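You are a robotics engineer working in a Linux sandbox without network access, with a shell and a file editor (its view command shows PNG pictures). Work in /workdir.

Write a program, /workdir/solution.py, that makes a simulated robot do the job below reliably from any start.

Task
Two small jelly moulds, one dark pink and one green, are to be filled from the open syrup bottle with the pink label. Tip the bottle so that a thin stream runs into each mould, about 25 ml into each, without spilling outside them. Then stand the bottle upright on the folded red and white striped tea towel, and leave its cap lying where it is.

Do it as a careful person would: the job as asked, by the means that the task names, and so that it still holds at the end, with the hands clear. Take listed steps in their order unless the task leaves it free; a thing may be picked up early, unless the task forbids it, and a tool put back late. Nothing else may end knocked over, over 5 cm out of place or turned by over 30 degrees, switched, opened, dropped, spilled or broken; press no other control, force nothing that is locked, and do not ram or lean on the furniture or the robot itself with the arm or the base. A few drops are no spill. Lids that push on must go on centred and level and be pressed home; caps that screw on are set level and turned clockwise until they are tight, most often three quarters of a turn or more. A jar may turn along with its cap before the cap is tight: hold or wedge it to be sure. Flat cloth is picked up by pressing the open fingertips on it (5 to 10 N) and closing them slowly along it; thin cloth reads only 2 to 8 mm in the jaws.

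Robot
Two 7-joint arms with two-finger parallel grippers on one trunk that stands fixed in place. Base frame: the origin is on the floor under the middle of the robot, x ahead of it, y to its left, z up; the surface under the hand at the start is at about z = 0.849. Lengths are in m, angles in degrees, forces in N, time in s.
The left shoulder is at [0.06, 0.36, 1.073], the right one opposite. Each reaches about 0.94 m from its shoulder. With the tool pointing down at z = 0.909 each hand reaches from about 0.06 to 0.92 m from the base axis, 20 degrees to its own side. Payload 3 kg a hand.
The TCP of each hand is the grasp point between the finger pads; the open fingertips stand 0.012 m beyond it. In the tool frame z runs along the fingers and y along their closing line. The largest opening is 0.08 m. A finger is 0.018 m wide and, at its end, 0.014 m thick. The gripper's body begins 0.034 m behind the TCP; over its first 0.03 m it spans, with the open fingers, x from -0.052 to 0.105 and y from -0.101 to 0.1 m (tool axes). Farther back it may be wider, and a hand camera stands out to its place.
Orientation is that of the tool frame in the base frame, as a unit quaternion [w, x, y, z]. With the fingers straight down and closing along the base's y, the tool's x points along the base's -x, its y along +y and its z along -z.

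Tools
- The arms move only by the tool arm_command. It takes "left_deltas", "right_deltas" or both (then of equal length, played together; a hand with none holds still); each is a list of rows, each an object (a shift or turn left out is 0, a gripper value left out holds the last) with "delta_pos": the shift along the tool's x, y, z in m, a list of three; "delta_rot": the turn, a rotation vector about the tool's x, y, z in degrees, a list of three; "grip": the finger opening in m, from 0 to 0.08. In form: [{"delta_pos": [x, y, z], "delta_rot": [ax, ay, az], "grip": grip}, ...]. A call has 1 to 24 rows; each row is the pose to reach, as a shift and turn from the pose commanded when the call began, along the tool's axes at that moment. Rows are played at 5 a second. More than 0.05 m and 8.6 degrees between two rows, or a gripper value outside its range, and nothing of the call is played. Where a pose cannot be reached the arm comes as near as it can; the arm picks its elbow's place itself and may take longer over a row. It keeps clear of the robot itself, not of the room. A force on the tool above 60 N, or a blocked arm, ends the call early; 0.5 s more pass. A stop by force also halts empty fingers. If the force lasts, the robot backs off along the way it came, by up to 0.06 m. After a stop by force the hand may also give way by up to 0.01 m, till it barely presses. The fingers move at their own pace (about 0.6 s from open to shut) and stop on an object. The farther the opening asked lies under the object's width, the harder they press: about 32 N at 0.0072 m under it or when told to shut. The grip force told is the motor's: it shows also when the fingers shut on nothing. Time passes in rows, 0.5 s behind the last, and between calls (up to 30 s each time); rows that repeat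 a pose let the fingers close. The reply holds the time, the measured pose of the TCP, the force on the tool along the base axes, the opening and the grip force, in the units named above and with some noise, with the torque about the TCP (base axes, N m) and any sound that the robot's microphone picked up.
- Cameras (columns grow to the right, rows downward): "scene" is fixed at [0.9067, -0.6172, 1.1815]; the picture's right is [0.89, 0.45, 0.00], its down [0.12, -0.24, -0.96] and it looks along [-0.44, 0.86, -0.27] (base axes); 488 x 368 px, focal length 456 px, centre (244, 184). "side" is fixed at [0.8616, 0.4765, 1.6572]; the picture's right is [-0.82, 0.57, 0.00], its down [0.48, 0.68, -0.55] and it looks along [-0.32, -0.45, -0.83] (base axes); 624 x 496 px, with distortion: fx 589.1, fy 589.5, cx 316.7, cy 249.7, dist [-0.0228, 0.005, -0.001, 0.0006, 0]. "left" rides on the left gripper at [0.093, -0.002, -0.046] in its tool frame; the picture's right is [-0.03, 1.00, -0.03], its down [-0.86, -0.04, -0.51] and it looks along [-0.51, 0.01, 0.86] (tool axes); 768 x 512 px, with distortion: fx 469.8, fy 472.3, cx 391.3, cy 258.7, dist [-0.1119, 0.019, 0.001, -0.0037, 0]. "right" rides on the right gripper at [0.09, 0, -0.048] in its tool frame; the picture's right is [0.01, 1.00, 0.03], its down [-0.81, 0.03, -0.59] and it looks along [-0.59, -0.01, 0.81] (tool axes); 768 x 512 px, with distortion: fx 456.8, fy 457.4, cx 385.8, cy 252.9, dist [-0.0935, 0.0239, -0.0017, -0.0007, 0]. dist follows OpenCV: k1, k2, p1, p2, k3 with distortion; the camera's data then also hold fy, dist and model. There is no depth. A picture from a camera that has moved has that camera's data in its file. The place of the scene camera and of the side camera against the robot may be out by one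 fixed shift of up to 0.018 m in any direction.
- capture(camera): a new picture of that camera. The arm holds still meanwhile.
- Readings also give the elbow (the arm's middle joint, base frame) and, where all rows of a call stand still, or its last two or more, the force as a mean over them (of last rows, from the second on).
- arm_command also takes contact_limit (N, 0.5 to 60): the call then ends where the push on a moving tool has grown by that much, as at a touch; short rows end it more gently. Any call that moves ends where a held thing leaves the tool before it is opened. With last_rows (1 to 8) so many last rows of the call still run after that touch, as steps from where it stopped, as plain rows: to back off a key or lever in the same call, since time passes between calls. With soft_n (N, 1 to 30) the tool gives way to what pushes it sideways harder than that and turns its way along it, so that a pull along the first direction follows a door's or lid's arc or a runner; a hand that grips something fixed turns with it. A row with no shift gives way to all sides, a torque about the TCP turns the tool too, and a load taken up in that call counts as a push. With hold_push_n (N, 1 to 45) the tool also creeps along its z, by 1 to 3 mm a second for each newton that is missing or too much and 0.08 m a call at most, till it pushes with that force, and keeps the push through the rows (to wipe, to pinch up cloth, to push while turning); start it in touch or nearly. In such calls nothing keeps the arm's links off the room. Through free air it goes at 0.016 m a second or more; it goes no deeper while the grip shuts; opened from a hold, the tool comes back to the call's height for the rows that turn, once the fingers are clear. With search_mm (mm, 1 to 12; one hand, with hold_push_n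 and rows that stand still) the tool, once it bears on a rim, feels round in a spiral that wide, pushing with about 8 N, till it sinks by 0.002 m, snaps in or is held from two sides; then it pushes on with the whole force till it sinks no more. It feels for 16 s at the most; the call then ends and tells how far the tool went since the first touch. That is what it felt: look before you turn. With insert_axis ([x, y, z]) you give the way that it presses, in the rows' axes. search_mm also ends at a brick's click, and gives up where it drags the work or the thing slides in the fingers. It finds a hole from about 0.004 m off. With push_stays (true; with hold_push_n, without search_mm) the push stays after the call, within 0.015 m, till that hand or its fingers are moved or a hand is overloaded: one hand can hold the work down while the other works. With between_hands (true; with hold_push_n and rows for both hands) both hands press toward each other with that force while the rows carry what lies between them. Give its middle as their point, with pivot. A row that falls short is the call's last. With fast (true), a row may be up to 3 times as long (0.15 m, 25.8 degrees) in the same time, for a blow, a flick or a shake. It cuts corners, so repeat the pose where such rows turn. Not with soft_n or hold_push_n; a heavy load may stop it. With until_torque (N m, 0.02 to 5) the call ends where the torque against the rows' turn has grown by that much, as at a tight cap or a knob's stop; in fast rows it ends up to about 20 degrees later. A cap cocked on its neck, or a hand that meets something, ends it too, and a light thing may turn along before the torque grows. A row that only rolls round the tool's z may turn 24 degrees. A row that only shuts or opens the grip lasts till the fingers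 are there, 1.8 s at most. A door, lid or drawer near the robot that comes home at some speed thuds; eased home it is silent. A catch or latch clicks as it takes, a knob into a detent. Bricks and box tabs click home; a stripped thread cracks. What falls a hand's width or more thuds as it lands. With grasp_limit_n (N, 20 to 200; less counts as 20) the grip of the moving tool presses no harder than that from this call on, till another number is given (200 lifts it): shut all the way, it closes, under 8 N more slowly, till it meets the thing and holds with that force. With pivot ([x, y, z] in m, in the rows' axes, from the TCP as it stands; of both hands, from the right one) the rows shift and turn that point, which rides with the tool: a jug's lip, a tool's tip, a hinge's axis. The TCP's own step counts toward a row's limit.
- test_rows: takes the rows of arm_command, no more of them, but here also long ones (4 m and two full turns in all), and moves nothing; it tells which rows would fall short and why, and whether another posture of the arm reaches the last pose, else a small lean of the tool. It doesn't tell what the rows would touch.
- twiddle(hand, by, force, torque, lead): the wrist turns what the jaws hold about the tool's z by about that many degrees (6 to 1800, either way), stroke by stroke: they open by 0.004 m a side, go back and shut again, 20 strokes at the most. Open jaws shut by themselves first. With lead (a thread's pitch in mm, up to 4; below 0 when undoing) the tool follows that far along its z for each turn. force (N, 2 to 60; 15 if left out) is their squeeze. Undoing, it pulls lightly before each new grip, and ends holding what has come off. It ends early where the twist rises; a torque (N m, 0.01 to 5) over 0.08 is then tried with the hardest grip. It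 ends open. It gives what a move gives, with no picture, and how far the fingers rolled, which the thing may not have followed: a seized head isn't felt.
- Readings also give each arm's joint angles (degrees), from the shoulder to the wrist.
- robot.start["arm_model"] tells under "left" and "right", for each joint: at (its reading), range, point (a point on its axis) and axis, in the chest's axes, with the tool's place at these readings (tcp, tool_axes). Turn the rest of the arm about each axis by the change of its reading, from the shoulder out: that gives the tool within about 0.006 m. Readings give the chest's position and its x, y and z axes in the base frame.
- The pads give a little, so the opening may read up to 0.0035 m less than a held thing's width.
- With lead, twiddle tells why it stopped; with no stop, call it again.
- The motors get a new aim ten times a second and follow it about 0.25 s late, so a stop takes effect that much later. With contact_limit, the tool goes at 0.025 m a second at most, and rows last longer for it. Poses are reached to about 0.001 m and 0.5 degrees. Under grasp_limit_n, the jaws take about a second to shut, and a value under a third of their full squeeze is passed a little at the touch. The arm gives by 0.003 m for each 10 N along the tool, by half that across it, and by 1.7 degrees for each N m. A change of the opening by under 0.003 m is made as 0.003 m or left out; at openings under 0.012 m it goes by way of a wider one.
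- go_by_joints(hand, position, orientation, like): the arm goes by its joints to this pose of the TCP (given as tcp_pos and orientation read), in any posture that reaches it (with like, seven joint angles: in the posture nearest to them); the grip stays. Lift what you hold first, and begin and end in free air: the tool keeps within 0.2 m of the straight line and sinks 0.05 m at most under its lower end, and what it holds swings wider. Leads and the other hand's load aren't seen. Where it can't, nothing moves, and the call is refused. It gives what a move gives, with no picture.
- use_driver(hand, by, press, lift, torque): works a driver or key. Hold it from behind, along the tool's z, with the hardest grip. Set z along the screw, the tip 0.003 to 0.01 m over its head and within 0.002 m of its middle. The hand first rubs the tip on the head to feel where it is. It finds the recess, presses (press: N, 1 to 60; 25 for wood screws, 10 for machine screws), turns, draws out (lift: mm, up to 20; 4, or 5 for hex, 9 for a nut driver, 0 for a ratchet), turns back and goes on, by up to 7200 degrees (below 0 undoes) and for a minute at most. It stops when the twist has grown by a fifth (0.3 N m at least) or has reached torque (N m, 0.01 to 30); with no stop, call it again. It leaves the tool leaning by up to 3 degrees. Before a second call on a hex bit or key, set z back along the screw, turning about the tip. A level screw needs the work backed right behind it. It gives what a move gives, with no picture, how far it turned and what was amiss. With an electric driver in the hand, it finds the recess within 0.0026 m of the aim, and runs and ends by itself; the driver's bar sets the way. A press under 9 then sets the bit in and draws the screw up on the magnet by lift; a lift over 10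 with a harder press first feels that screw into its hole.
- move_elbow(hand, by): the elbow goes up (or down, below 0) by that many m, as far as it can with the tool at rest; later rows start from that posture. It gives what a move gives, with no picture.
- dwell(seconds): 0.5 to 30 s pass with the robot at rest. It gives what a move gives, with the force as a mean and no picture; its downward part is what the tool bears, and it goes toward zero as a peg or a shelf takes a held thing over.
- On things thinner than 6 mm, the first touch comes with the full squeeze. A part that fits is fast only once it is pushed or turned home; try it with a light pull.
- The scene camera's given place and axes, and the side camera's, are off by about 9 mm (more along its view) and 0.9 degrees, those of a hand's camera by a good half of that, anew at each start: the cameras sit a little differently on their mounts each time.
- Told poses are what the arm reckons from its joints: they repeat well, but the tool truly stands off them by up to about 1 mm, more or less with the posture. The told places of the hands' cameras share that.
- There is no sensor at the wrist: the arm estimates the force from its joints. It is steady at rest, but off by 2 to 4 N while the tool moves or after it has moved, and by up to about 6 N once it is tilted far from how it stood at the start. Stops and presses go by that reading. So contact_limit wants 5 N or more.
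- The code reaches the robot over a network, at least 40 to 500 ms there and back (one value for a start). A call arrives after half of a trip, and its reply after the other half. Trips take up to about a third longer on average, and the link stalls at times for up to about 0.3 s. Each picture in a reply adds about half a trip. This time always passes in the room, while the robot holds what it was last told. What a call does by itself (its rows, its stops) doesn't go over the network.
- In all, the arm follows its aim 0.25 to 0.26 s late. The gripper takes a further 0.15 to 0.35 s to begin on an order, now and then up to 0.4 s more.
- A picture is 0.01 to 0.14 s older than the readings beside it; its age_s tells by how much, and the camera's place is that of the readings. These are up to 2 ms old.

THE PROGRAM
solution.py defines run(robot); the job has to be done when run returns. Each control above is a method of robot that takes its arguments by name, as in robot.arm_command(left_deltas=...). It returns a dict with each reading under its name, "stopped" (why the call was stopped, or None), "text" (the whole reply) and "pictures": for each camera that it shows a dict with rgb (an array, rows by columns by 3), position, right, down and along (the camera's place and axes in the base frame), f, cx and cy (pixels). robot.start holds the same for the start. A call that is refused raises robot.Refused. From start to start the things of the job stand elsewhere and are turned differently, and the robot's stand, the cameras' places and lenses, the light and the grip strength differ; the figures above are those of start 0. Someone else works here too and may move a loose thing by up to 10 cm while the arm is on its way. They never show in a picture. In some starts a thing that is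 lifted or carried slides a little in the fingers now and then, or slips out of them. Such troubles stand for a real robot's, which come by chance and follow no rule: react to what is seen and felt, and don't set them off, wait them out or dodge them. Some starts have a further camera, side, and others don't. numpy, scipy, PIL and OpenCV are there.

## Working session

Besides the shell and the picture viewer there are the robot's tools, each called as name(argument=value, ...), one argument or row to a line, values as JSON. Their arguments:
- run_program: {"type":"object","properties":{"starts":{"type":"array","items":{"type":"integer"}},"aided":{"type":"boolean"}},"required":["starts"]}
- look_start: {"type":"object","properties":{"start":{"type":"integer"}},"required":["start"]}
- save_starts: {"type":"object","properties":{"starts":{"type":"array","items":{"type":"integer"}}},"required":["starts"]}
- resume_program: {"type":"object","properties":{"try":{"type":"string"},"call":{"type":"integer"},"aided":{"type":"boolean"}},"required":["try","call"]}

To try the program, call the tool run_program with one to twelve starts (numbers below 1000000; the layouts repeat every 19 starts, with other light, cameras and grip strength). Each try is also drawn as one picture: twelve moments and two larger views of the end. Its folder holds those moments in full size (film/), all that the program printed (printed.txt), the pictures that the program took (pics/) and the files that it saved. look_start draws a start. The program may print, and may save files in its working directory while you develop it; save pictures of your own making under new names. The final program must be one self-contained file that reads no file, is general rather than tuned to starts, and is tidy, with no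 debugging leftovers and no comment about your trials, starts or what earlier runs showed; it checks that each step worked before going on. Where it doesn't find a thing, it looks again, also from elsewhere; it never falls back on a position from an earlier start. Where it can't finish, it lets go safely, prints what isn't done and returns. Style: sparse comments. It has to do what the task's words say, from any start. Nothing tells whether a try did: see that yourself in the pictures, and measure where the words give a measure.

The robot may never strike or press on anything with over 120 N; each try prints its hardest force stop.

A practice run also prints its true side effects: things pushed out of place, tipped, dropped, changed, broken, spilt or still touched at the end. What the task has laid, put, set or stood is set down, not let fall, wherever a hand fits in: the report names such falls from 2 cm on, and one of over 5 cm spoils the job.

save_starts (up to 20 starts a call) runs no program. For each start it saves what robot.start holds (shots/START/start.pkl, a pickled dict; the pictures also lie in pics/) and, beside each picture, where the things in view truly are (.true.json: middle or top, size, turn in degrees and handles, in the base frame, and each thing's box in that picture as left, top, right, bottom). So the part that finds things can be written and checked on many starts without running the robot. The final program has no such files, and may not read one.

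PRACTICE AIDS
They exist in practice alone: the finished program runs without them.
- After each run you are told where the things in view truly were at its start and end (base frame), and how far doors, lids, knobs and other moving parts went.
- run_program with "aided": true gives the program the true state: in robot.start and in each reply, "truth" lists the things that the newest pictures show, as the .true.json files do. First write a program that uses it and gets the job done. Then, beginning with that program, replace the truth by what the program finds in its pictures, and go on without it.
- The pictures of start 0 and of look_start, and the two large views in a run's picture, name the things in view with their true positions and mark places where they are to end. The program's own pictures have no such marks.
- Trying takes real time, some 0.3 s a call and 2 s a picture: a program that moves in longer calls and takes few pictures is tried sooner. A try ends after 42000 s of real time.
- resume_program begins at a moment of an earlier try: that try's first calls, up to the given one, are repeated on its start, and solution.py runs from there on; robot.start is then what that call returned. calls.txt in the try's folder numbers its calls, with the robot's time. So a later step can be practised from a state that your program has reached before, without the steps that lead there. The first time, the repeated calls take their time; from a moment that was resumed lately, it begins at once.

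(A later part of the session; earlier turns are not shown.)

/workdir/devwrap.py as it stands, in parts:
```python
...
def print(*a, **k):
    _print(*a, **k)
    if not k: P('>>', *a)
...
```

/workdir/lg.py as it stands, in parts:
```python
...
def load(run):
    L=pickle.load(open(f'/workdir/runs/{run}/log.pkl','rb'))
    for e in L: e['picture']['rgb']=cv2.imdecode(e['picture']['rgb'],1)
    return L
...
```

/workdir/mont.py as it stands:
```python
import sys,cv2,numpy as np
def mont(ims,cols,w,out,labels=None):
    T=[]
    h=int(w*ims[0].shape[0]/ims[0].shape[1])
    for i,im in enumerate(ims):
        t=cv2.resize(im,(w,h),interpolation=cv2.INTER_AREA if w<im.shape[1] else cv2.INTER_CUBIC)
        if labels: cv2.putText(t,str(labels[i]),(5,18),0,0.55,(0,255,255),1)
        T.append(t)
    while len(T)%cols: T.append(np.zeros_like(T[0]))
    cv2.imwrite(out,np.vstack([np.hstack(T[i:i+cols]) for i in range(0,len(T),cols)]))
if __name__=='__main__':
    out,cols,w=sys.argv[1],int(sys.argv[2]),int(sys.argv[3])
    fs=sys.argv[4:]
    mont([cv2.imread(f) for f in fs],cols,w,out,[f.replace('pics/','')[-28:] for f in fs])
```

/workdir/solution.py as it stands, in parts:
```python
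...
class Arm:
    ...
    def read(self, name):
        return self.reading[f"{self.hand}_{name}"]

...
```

View /workdir/v/a.png

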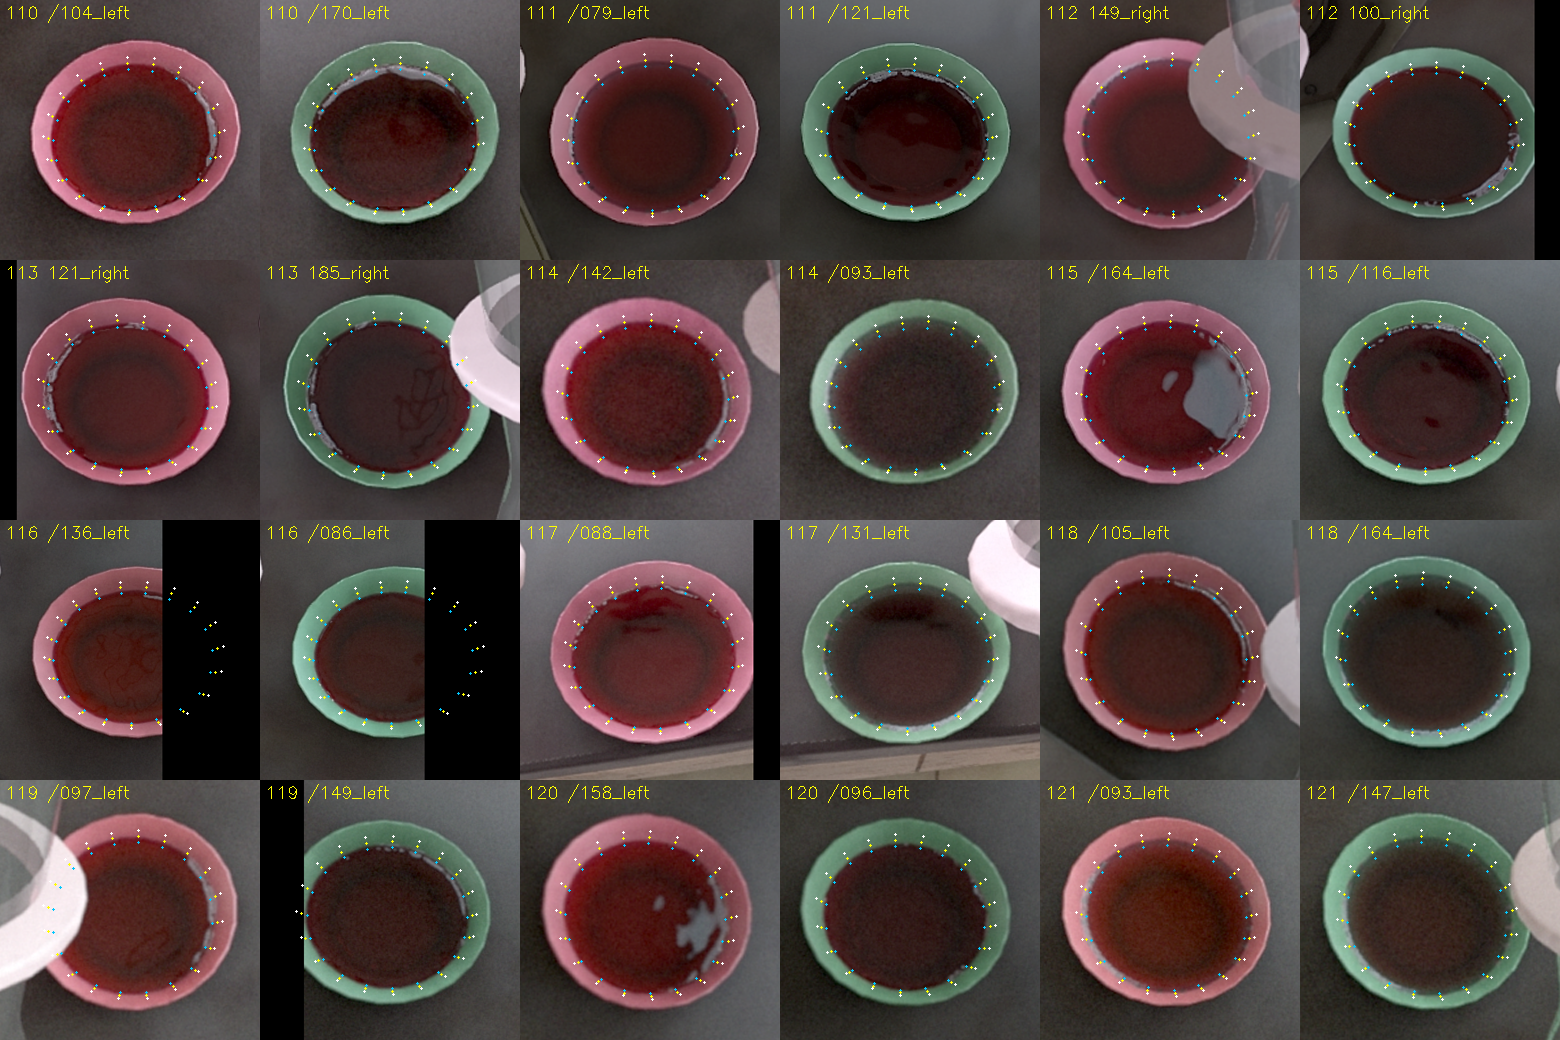

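View /workdir/v/b.png

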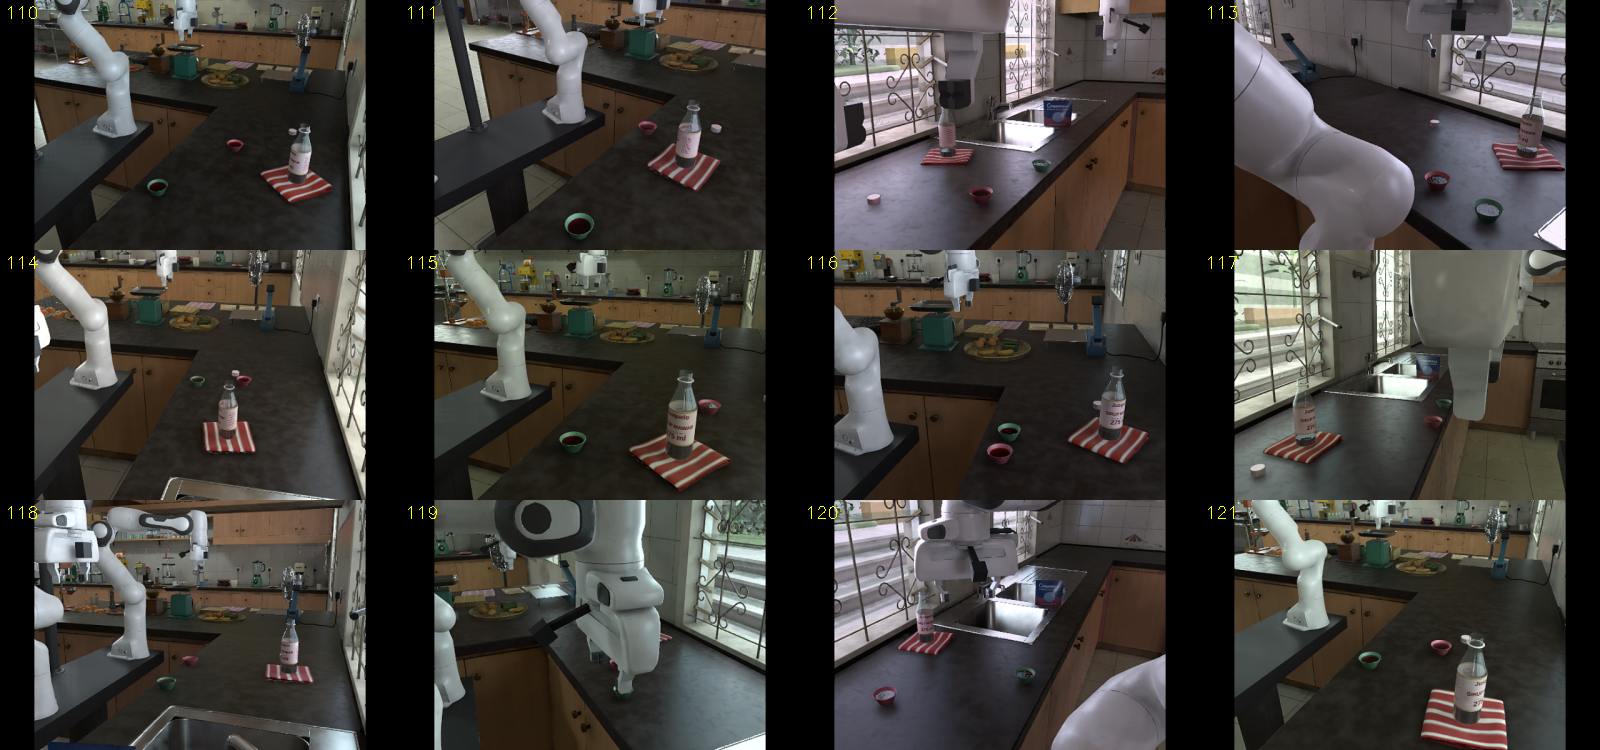

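run_program(
  starts=[122,123,124,125,126,127,128],
)

```text
start 122: the program ran to its end; ended at 157 s after 160 calls; force stops 0; side effects: none; picture: runs/025_start122/film.png
truly, at the start (base frame, m): table rose syrup bottle middle [0.586, -0.136, 0.974], turned -91.0 degrees; pink jelly mould middle [0.671, -0.197, 0.893], turned 148.0 degrees; green jelly mould middle [0.394, -0.426, 0.893], turned -30.0 degrees; folded tea towel middle [0.813, -0.488, 0.887]
truly, at the end (base frame, m): table rose syrup bottle middle [0.81, -0.489, 0.985], turned -77.0 degrees; pink jelly mould middle [0.671, -0.197, 0.893], turned 148.0 degrees; green jelly mould middle [0.394, -0.426, 0.893], turned -30.0 degrees; folded tea towel middle [0.813, -0.488, 0.886]; scale pan middle [0.708, 0.74, 1.074], slid to 0.002 (shut 0.0, open 0.024)
truly, parts that move: scale pan slides from 0 (shut) to 24 (open) mm: 2 at the start, 2 to 2 on the way, 2 at the end; sink window first slat turns from 0 (shut) to 70 (open) degrees: 60 at the start, 60 to 60 on the way, 60 at the end; sink window second slat turns from 0 (shut) to 70 (open) degrees: 60 at the start, 60 to 60 on the way, 60 at the end; sink window third slat turns from 0 (shut) to 70 (open) degrees: 60 at the start, 60 to 60 on the way, 60 at the end; sink window fourth slat turns from 0 (shut) to 70 (open) degrees: 60 at the start, 60 to 60 on the way, 60 at the end
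The pink mould holds about 25.3 ml.
The green mould holds about 25.7 ml.
Done: both moulds are filled and the bottle stands on the towel.

start 123: the program ran to its end; ended at 244 s after 176 calls; force stops 0; side effects: none; picture: runs/025_start123/film.png
truly, at the start (base frame, m): table rose syrup bottle middle [0.574, 0.243, 0.959], turned -27.0 degrees; pink jelly mould middle [0.581, -0.054, 0.879], turned -10.0 degrees; green jelly mould middle [0.794, -0.241, 0.879], turned 141.0 degrees; folded tea towel middle [0.943, 0.078, 0.873]; lid middle [0.827, 0.243, 0.873], turned -180.0 degrees
truly, at the end (base frame, m): table rose syrup bottle middle [0.944, 0.078, 0.97], turned -36.0 degrees; pink jelly mould middle [0.581, -0.054, 0.879], turned -10.0 degrees; green jelly mould middle [0.794, -0.241, 0.879], turned 141.0 degrees; folded tea towel middle [0.944, 0.078, 0.872]
truly, parts that move: sink window lever turns from -35 (shut) to 35 (open) degrees: 25 at the start, 25 to 25 on the way, 25 at the end; sink window first slat turns from 0 (shut) to 70 (open) degrees: 60 at the start, 60 to 60 on the way, 60 at the end; sink window second slat turns from 0 (shut) to 70 (open) degrees: 60 at the start, 60 to 60 on the way, 60 at the end; sink window third slat turns from 0 (shut) to 70 (open) degrees: 60 at the start, 60 to 60 on the way, 60 at the end; swivel spout turns from -5 (shut) to 80 (open) degrees: 0 at the start, 0 to 0 on the way, 0 at the end; sink window fourth slat turns from 0 (shut) to 70 (open) degrees: 60 at the start, 60 to 60 on the way, 60 at the end; sink window fifth slat turns from 0 (shut) to 70 (open) degrees: 60 at the start, 60 to 60 on the way, 60 at the end
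The green mould holds about 25.2 ml.
The pink mould holds about 24.6 ml.
Done: both moulds are filled and the bottle stands on the towel.

start 124: the program ran to its end; ended at 165 s after 154 calls; force stops 0; side effects: none; picture: runs/025_start124/film.png
truly, at the start (base frame, m): table rose syrup bottle middle [0.667, 0.359, 0.984], turned -119.0 degrees; pink jelly mould middle [0.797, 0.414, 0.902], turned -168.0 degrees; green jelly mould middle [0.585, 0.007, 0.902], turned -69.0 degrees; folded tea towel middle [0.84, 0.023, 0.896]
truly, at the end (base frame, m): table rose syrup bottle middle [0.837, 0.022, 0.995], turned -149.0 degrees; pink jelly mould middle [0.797, 0.414, 0.902], turned -168.0 degrees; green jelly mould middle [0.585, 0.007, 0.902], turned -69.0 degrees; folded tea towel middle [0.84, 0.023, 0.895]
truly, parts that move: sink window first slat turns from 0 (shut) to 70 (open) degrees: 60 at the start, 60 to 60 on the way, 60 at the end; sink window second slat turns from 0 (shut) to 70 (open) degrees: 60 at the start, 60 to 60 on the way, 60 at the end; sink window third slat turns from 0 (shut) to 70 (open) degrees: 60 at the start, 60 to 60 on the way, 60 at the end; sink window fourth slat turns from 0 (shut) to 70 (open) degrees: 60 at the start, 60 to 60 on the way, 60 at the end
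The pink mould holds about 25.2 ml.
The green mould holds about 25.3 ml.
Done: both moulds are filled and the bottle stands on the towel.

start 125: the program ran to its end; ended at 236 s after 208 calls; force stops 0; side effects: none; picture: runs/025_start125/film.png
truly, at the start (base frame, m): table rose syrup bottle middle [0.773, -0.063, 0.953], turned 37.0 degrees; pink jelly mould middle [0.66, -0.182, 0.872], turned -35.0 degrees; green jelly mould middle [0.66, -0.054, 0.872], turned -172.0 degrees; folded tea towel middle [0.846, -0.317, 0.867]; lid middle [0.762, 0.15, 0.867], turned -125.0 degrees
truly, at the end (base frame, m): table rose syrup bottle middle [0.846, -0.316, 0.963], turned 8.0 degrees; pink jelly mould middle [0.66, -0.182, 0.872], turned -35.0 degrees; green jelly mould middle [0.66, -0.054, 0.872], turned -172.0 degrees; folded tea towel middle [0.846, -0.317, 0.866]
truly, parts that move: swivel spout turns from -5 (shut) to 80 (open) degrees: 0 at the start, 0 to 0 on the way, 0 at the end; sink window lever turns from -35 (shut) to 35 (open) degrees: 25 at the start, 25 to 25 on the way, 25 at the end; sink window third slat turns from 0 (shut) to 70 (open) degrees: 60 at the start, 60 to 60 on the way, 60 at the end; sink window fourth slat turns from 0 (shut) to 70 (open) degrees: 60 at the start, 60 to 60 on the way, 60 at the end; sink window second slat turns from 0 (shut) to 70 (open) degrees: 60 at the start, 60 to 60 on the way, 60 at the end; sink window first slat turns from 0 (shut) to 70 (open) degrees: 60 at the start, 60 to 60 on the way, 60 at the end
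The green mould holds about 25.6 ml.
The pink mould holds about 24.8 ml.
Done: both moulds are filled and the bottle stands on the towel.

start 126: the program ran to its end; ended at 151 s after 167 calls; force stops 0; side effects: none; picture: runs/025_start126/film.png
truly, at the start (base frame, m): table rose syrup bottle middle [0.515, -0.35, 0.953], turned 134.0 degrees; pink jelly mould middle [0.522, -0.575, 0.874], turned -98.0 degrees; green jelly mould middle [0.284, -0.724, 0.874], turned 178.0 degrees; folded tea towel middle [0.73, -0.479, 0.868]
truly, at the end (base frame, m): table rose syrup bottle middle [0.734, -0.476, 0.963], turned 115.0 degrees; pink jelly mould middle [0.522, -0.575, 0.874], turned -98.0 degrees; green jelly mould middle [0.284, -0.724, 0.874], turned 178.0 degrees; folded tea towel middle [0.732, -0.48, 0.868]; scale pan middle [0.735, 0.601, 1.049], slid to 0.002 (shut 0.0, open 0.024)
truly, parts that move: scale pan slides from 0 (shut) to 24 (open) mm: 2 at the start, 2 to 2 on the way, 2 at the end; sink window first slat turns from 0 (shut) to 70 (open) degrees: 60 at the start, 60 to 60 on the way, 60 at the end; sink window second slat turns from 0 (shut) to 70 (open) degrees: 60 at the start, 60 to 60 on the way, 60 at the end
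The green mould holds about 26.2 ml.
The pink mould holds about 26.8 ml.
Done: both moulds are filled and the bottle stands on the towel.

start 127: the program ran to its end; ended at 224 s after 181 calls; force stops 0; side effects: none; picture: runs/025_start127/film.png
truly, at the start (base frame, m): table rose syrup bottle middle [0.775, 0.391, 0.979], turned 59.0 degrees; pink jelly mould middle [0.832, 0.132, 0.897], turned -88.0 degrees; green jelly mould middle [0.675, -0.181, 0.897], turned 126.0 degrees; folded tea towel middle [0.939, -0.058, 0.892]
truly, at the end (base frame, m): table rose syrup bottle middle [0.938, -0.058, 0.989], turned 60.0 degrees; pink jelly mould middle [0.832, 0.132, 0.897], turned -88.0 degrees; green jelly mould middle [0.675, -0.181, 0.897], turned 126.0 degrees; folded tea towel middle [0.939, -0.058, 0.891]
truly, parts that move: sink window first slat turns from 0 (shut) to 70 (open) degrees: 60 at the start, 60 to 60 on the way, 60 at the end; sink window second slat turns from 0 (shut) to 70 (open) degrees: 60 at the start, 60 to 60 on the way, 60 at the end; sink window third slat turns from 0 (shut) to 70 (open) degrees: 60 at the start, 60 to 60 on the way, 60 at the end; sink window fourth slat turns from 0 (shut) to 70 (open) degrees: 60 at the start, 60 to 60 on the way, 60 at the end; sink window fifth slat turns from 0 (shut) to 70 (open) degrees: 60 at the start, 60 to 60 on the way, 60 at the end
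The pink mould holds about 24.1 ml.
The green mould holds about 26.2 ml.
Done: both moulds are filled and the bottle stands on the towel.

start 128: the program ran to its end; ended at 429 s after 262 calls; force stops 0; side effects: none; picture: runs/025_start128/film.png
truly, at the start (base frame, m): table rose syrup bottle middle [0.61, 0.496, 0.985], turned -32.0 degrees; pink jelly mould middle [0.749, 0.271, 0.903], turned 112.0 degrees; green jelly mould middle [0.925, -0.102, 0.903], turned -18.0 degrees; folded tea towel middle [0.937, 0.106, 0.897]
truly, at the end (base frame, m): table rose syrup bottle middle [0.931, 0.103, 0.995], turned -90.0 degrees; pink jelly mould middle [0.749, 0.271, 0.903], turned 112.0 degrees; green jelly mould middle [0.925, -0.102, 0.903], turned -18.0 degrees; folded tea towel middle [0.937, 0.106, 0.896]
truly, parts that move: sink window first slat turns from 0 (shut) to 70 (open) degrees: 60 at the start, 60 to 60 on the way, 60 at the end; sink window second slat turns from 0 (shut) to 70 (open) degrees: 60 at the start, 60 to 60 on the way, 60 at the end; sink window third slat turns from 0 (shut) to 70 (open) degrees: 60 at the start, 60 to 60 on the way, 60 at the end
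The pink mould holds about 23.9 ml.
Planning anew: the bottle isn't where it was.
Planning anew: the bottle isn't where it was.
Planning anew: the bottle isn't where it was.
Planning anew: the bottle isn't where it was.
Planning anew: the bottle isn't where it was.
The green mould holds about 26.3 ml.
Done: both moulds are filled and the bottle stands on the towel.
```

```bash
cd /workdir; python3 chk.py 025 && python3 - <<'EOF'
import cv2,numpy as np,glob,json
from mont import mont
a,b=cv2.imread('v/a.png'),cv2.imread('v/b.png'); cv2.imwrite('v/b.png',np.vstack([a,cv2.resize(b,(a.shape[1],b.shape[0]*a.shape[1]//b.shape[1]))]))
fs=[f for f in sorted(glob.glob('runs/025_start128/pics/*_right.png')) if int(f.split('/')[-1][:3])>60][:24]
mont([np.uint8(255*(cv2.imread(f)/255)**.7) for f in fs],5,320,'v/a.png',[f[-13:-10]+' '+str(np.round(json.load(open(f[:-3]+'json'))['position'],2)) for f in fs])
EOF
```

```text
(no output)
```

View /workdir/v/a.png

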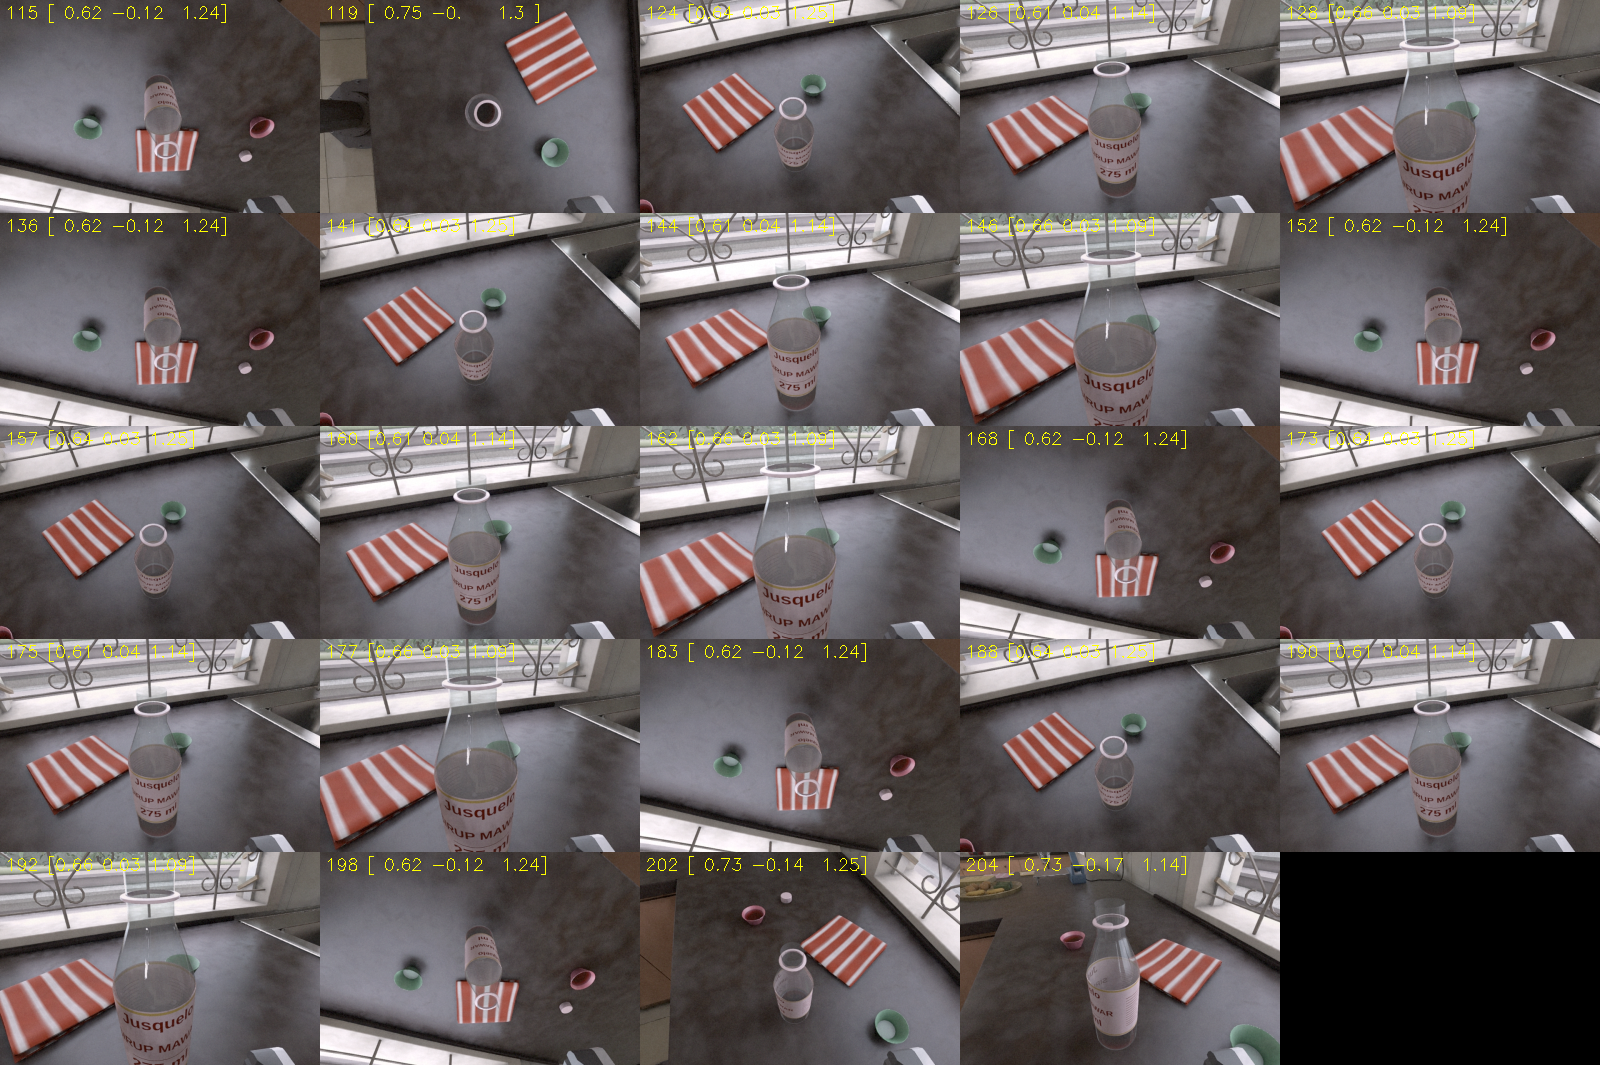

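View /workdir/v/b.png

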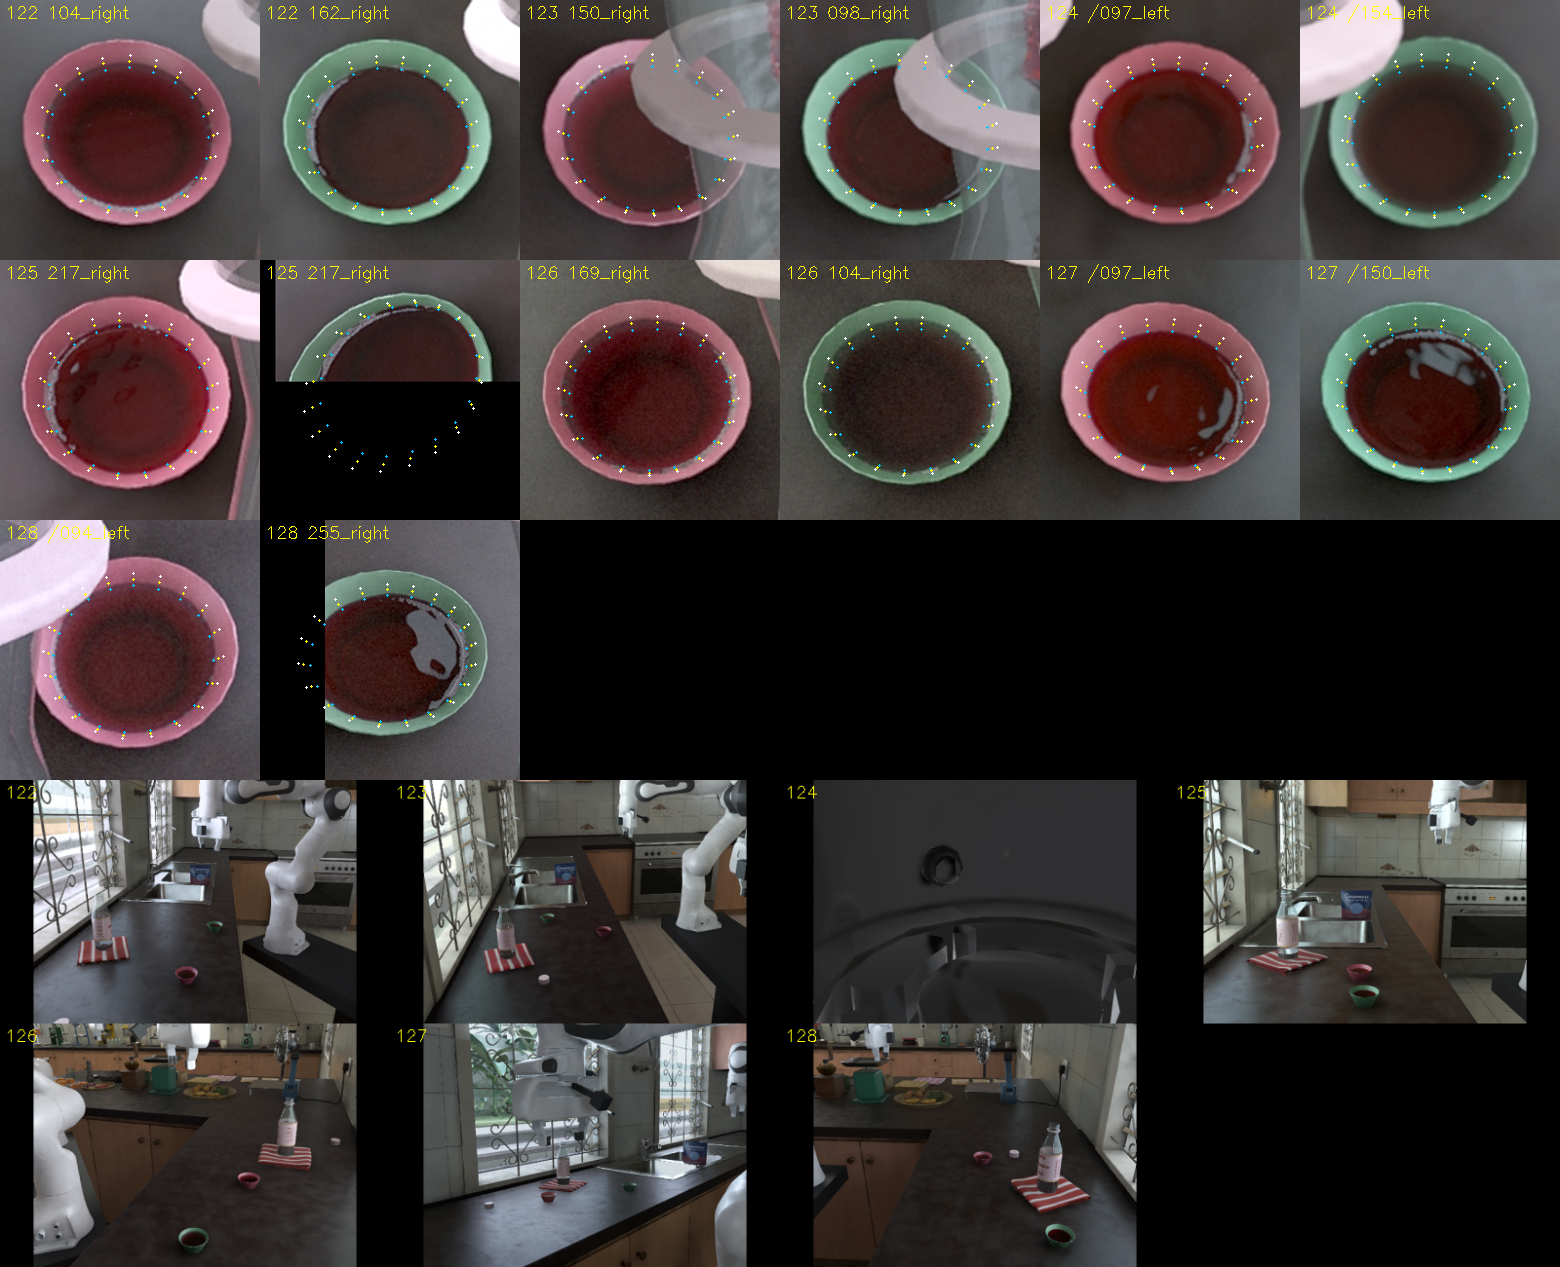

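```bash
cd /workdir && cmp solution.py final_v2.py && echo same && python3 -c "import ast;ast.parse(open('solution.py').read());print('parses')" && wc -l solution.py && grep -nE "open\(|truth|imwrite|pickle|np\.load|np\.save|\.save\(" solution.py; grep -nE "#" solution.py | head -40; grep -nE "^(import|from) " solution.py
```

```text
same
parses
1268 solution.py
19:# Nominal shapes as (radius, height) circles; the true scale is measured at run time.
34:TOWEL_R, TOWEL_H = 0.08, 0.010  # its height under the bottle's weight
36:# The robot's hull: gripper balls as (x, y, z, radius), forearm balls as (back, aside, radius).
46:HEADROOM = 0.69  # kept free under wall cupboards, above the counter
47:# Places to search from, as (ahead, outward, outward yaw) from a hand's home.
397:    # Syrup that hasn't settled beads off the wall: its edge is deep red and lies a little below its level.
663:        # Grip just high enough for the camera to see the mould under the lip.
666:        self.hold = None  # the bottle's pose in the tool frame while it is held
802:            strain[np.linalg.norm(turns, axis=1) > 2.95] = np.inf  # a half turn might go either way round
971:    STREAM = 2.5  # ml a second
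1032:            # The stream goes on while the picture arrives and the arm begins to follow.
1176:            # Views from two sides show how this hand's camera sits on its mount.
2:from collections import namedtuple
3:from contextlib import suppress
4:from copy import copy
5:from itertools import product
7:import cv2
8:import numpy as np
9:from scipy.ndimage import gaussian_filter1d, maximum_filter1d
10:from scipy.optimize import least_squares
11:from scipy.spatial import cKDTree
12:from scipy.spatial.transform import Rotation
```

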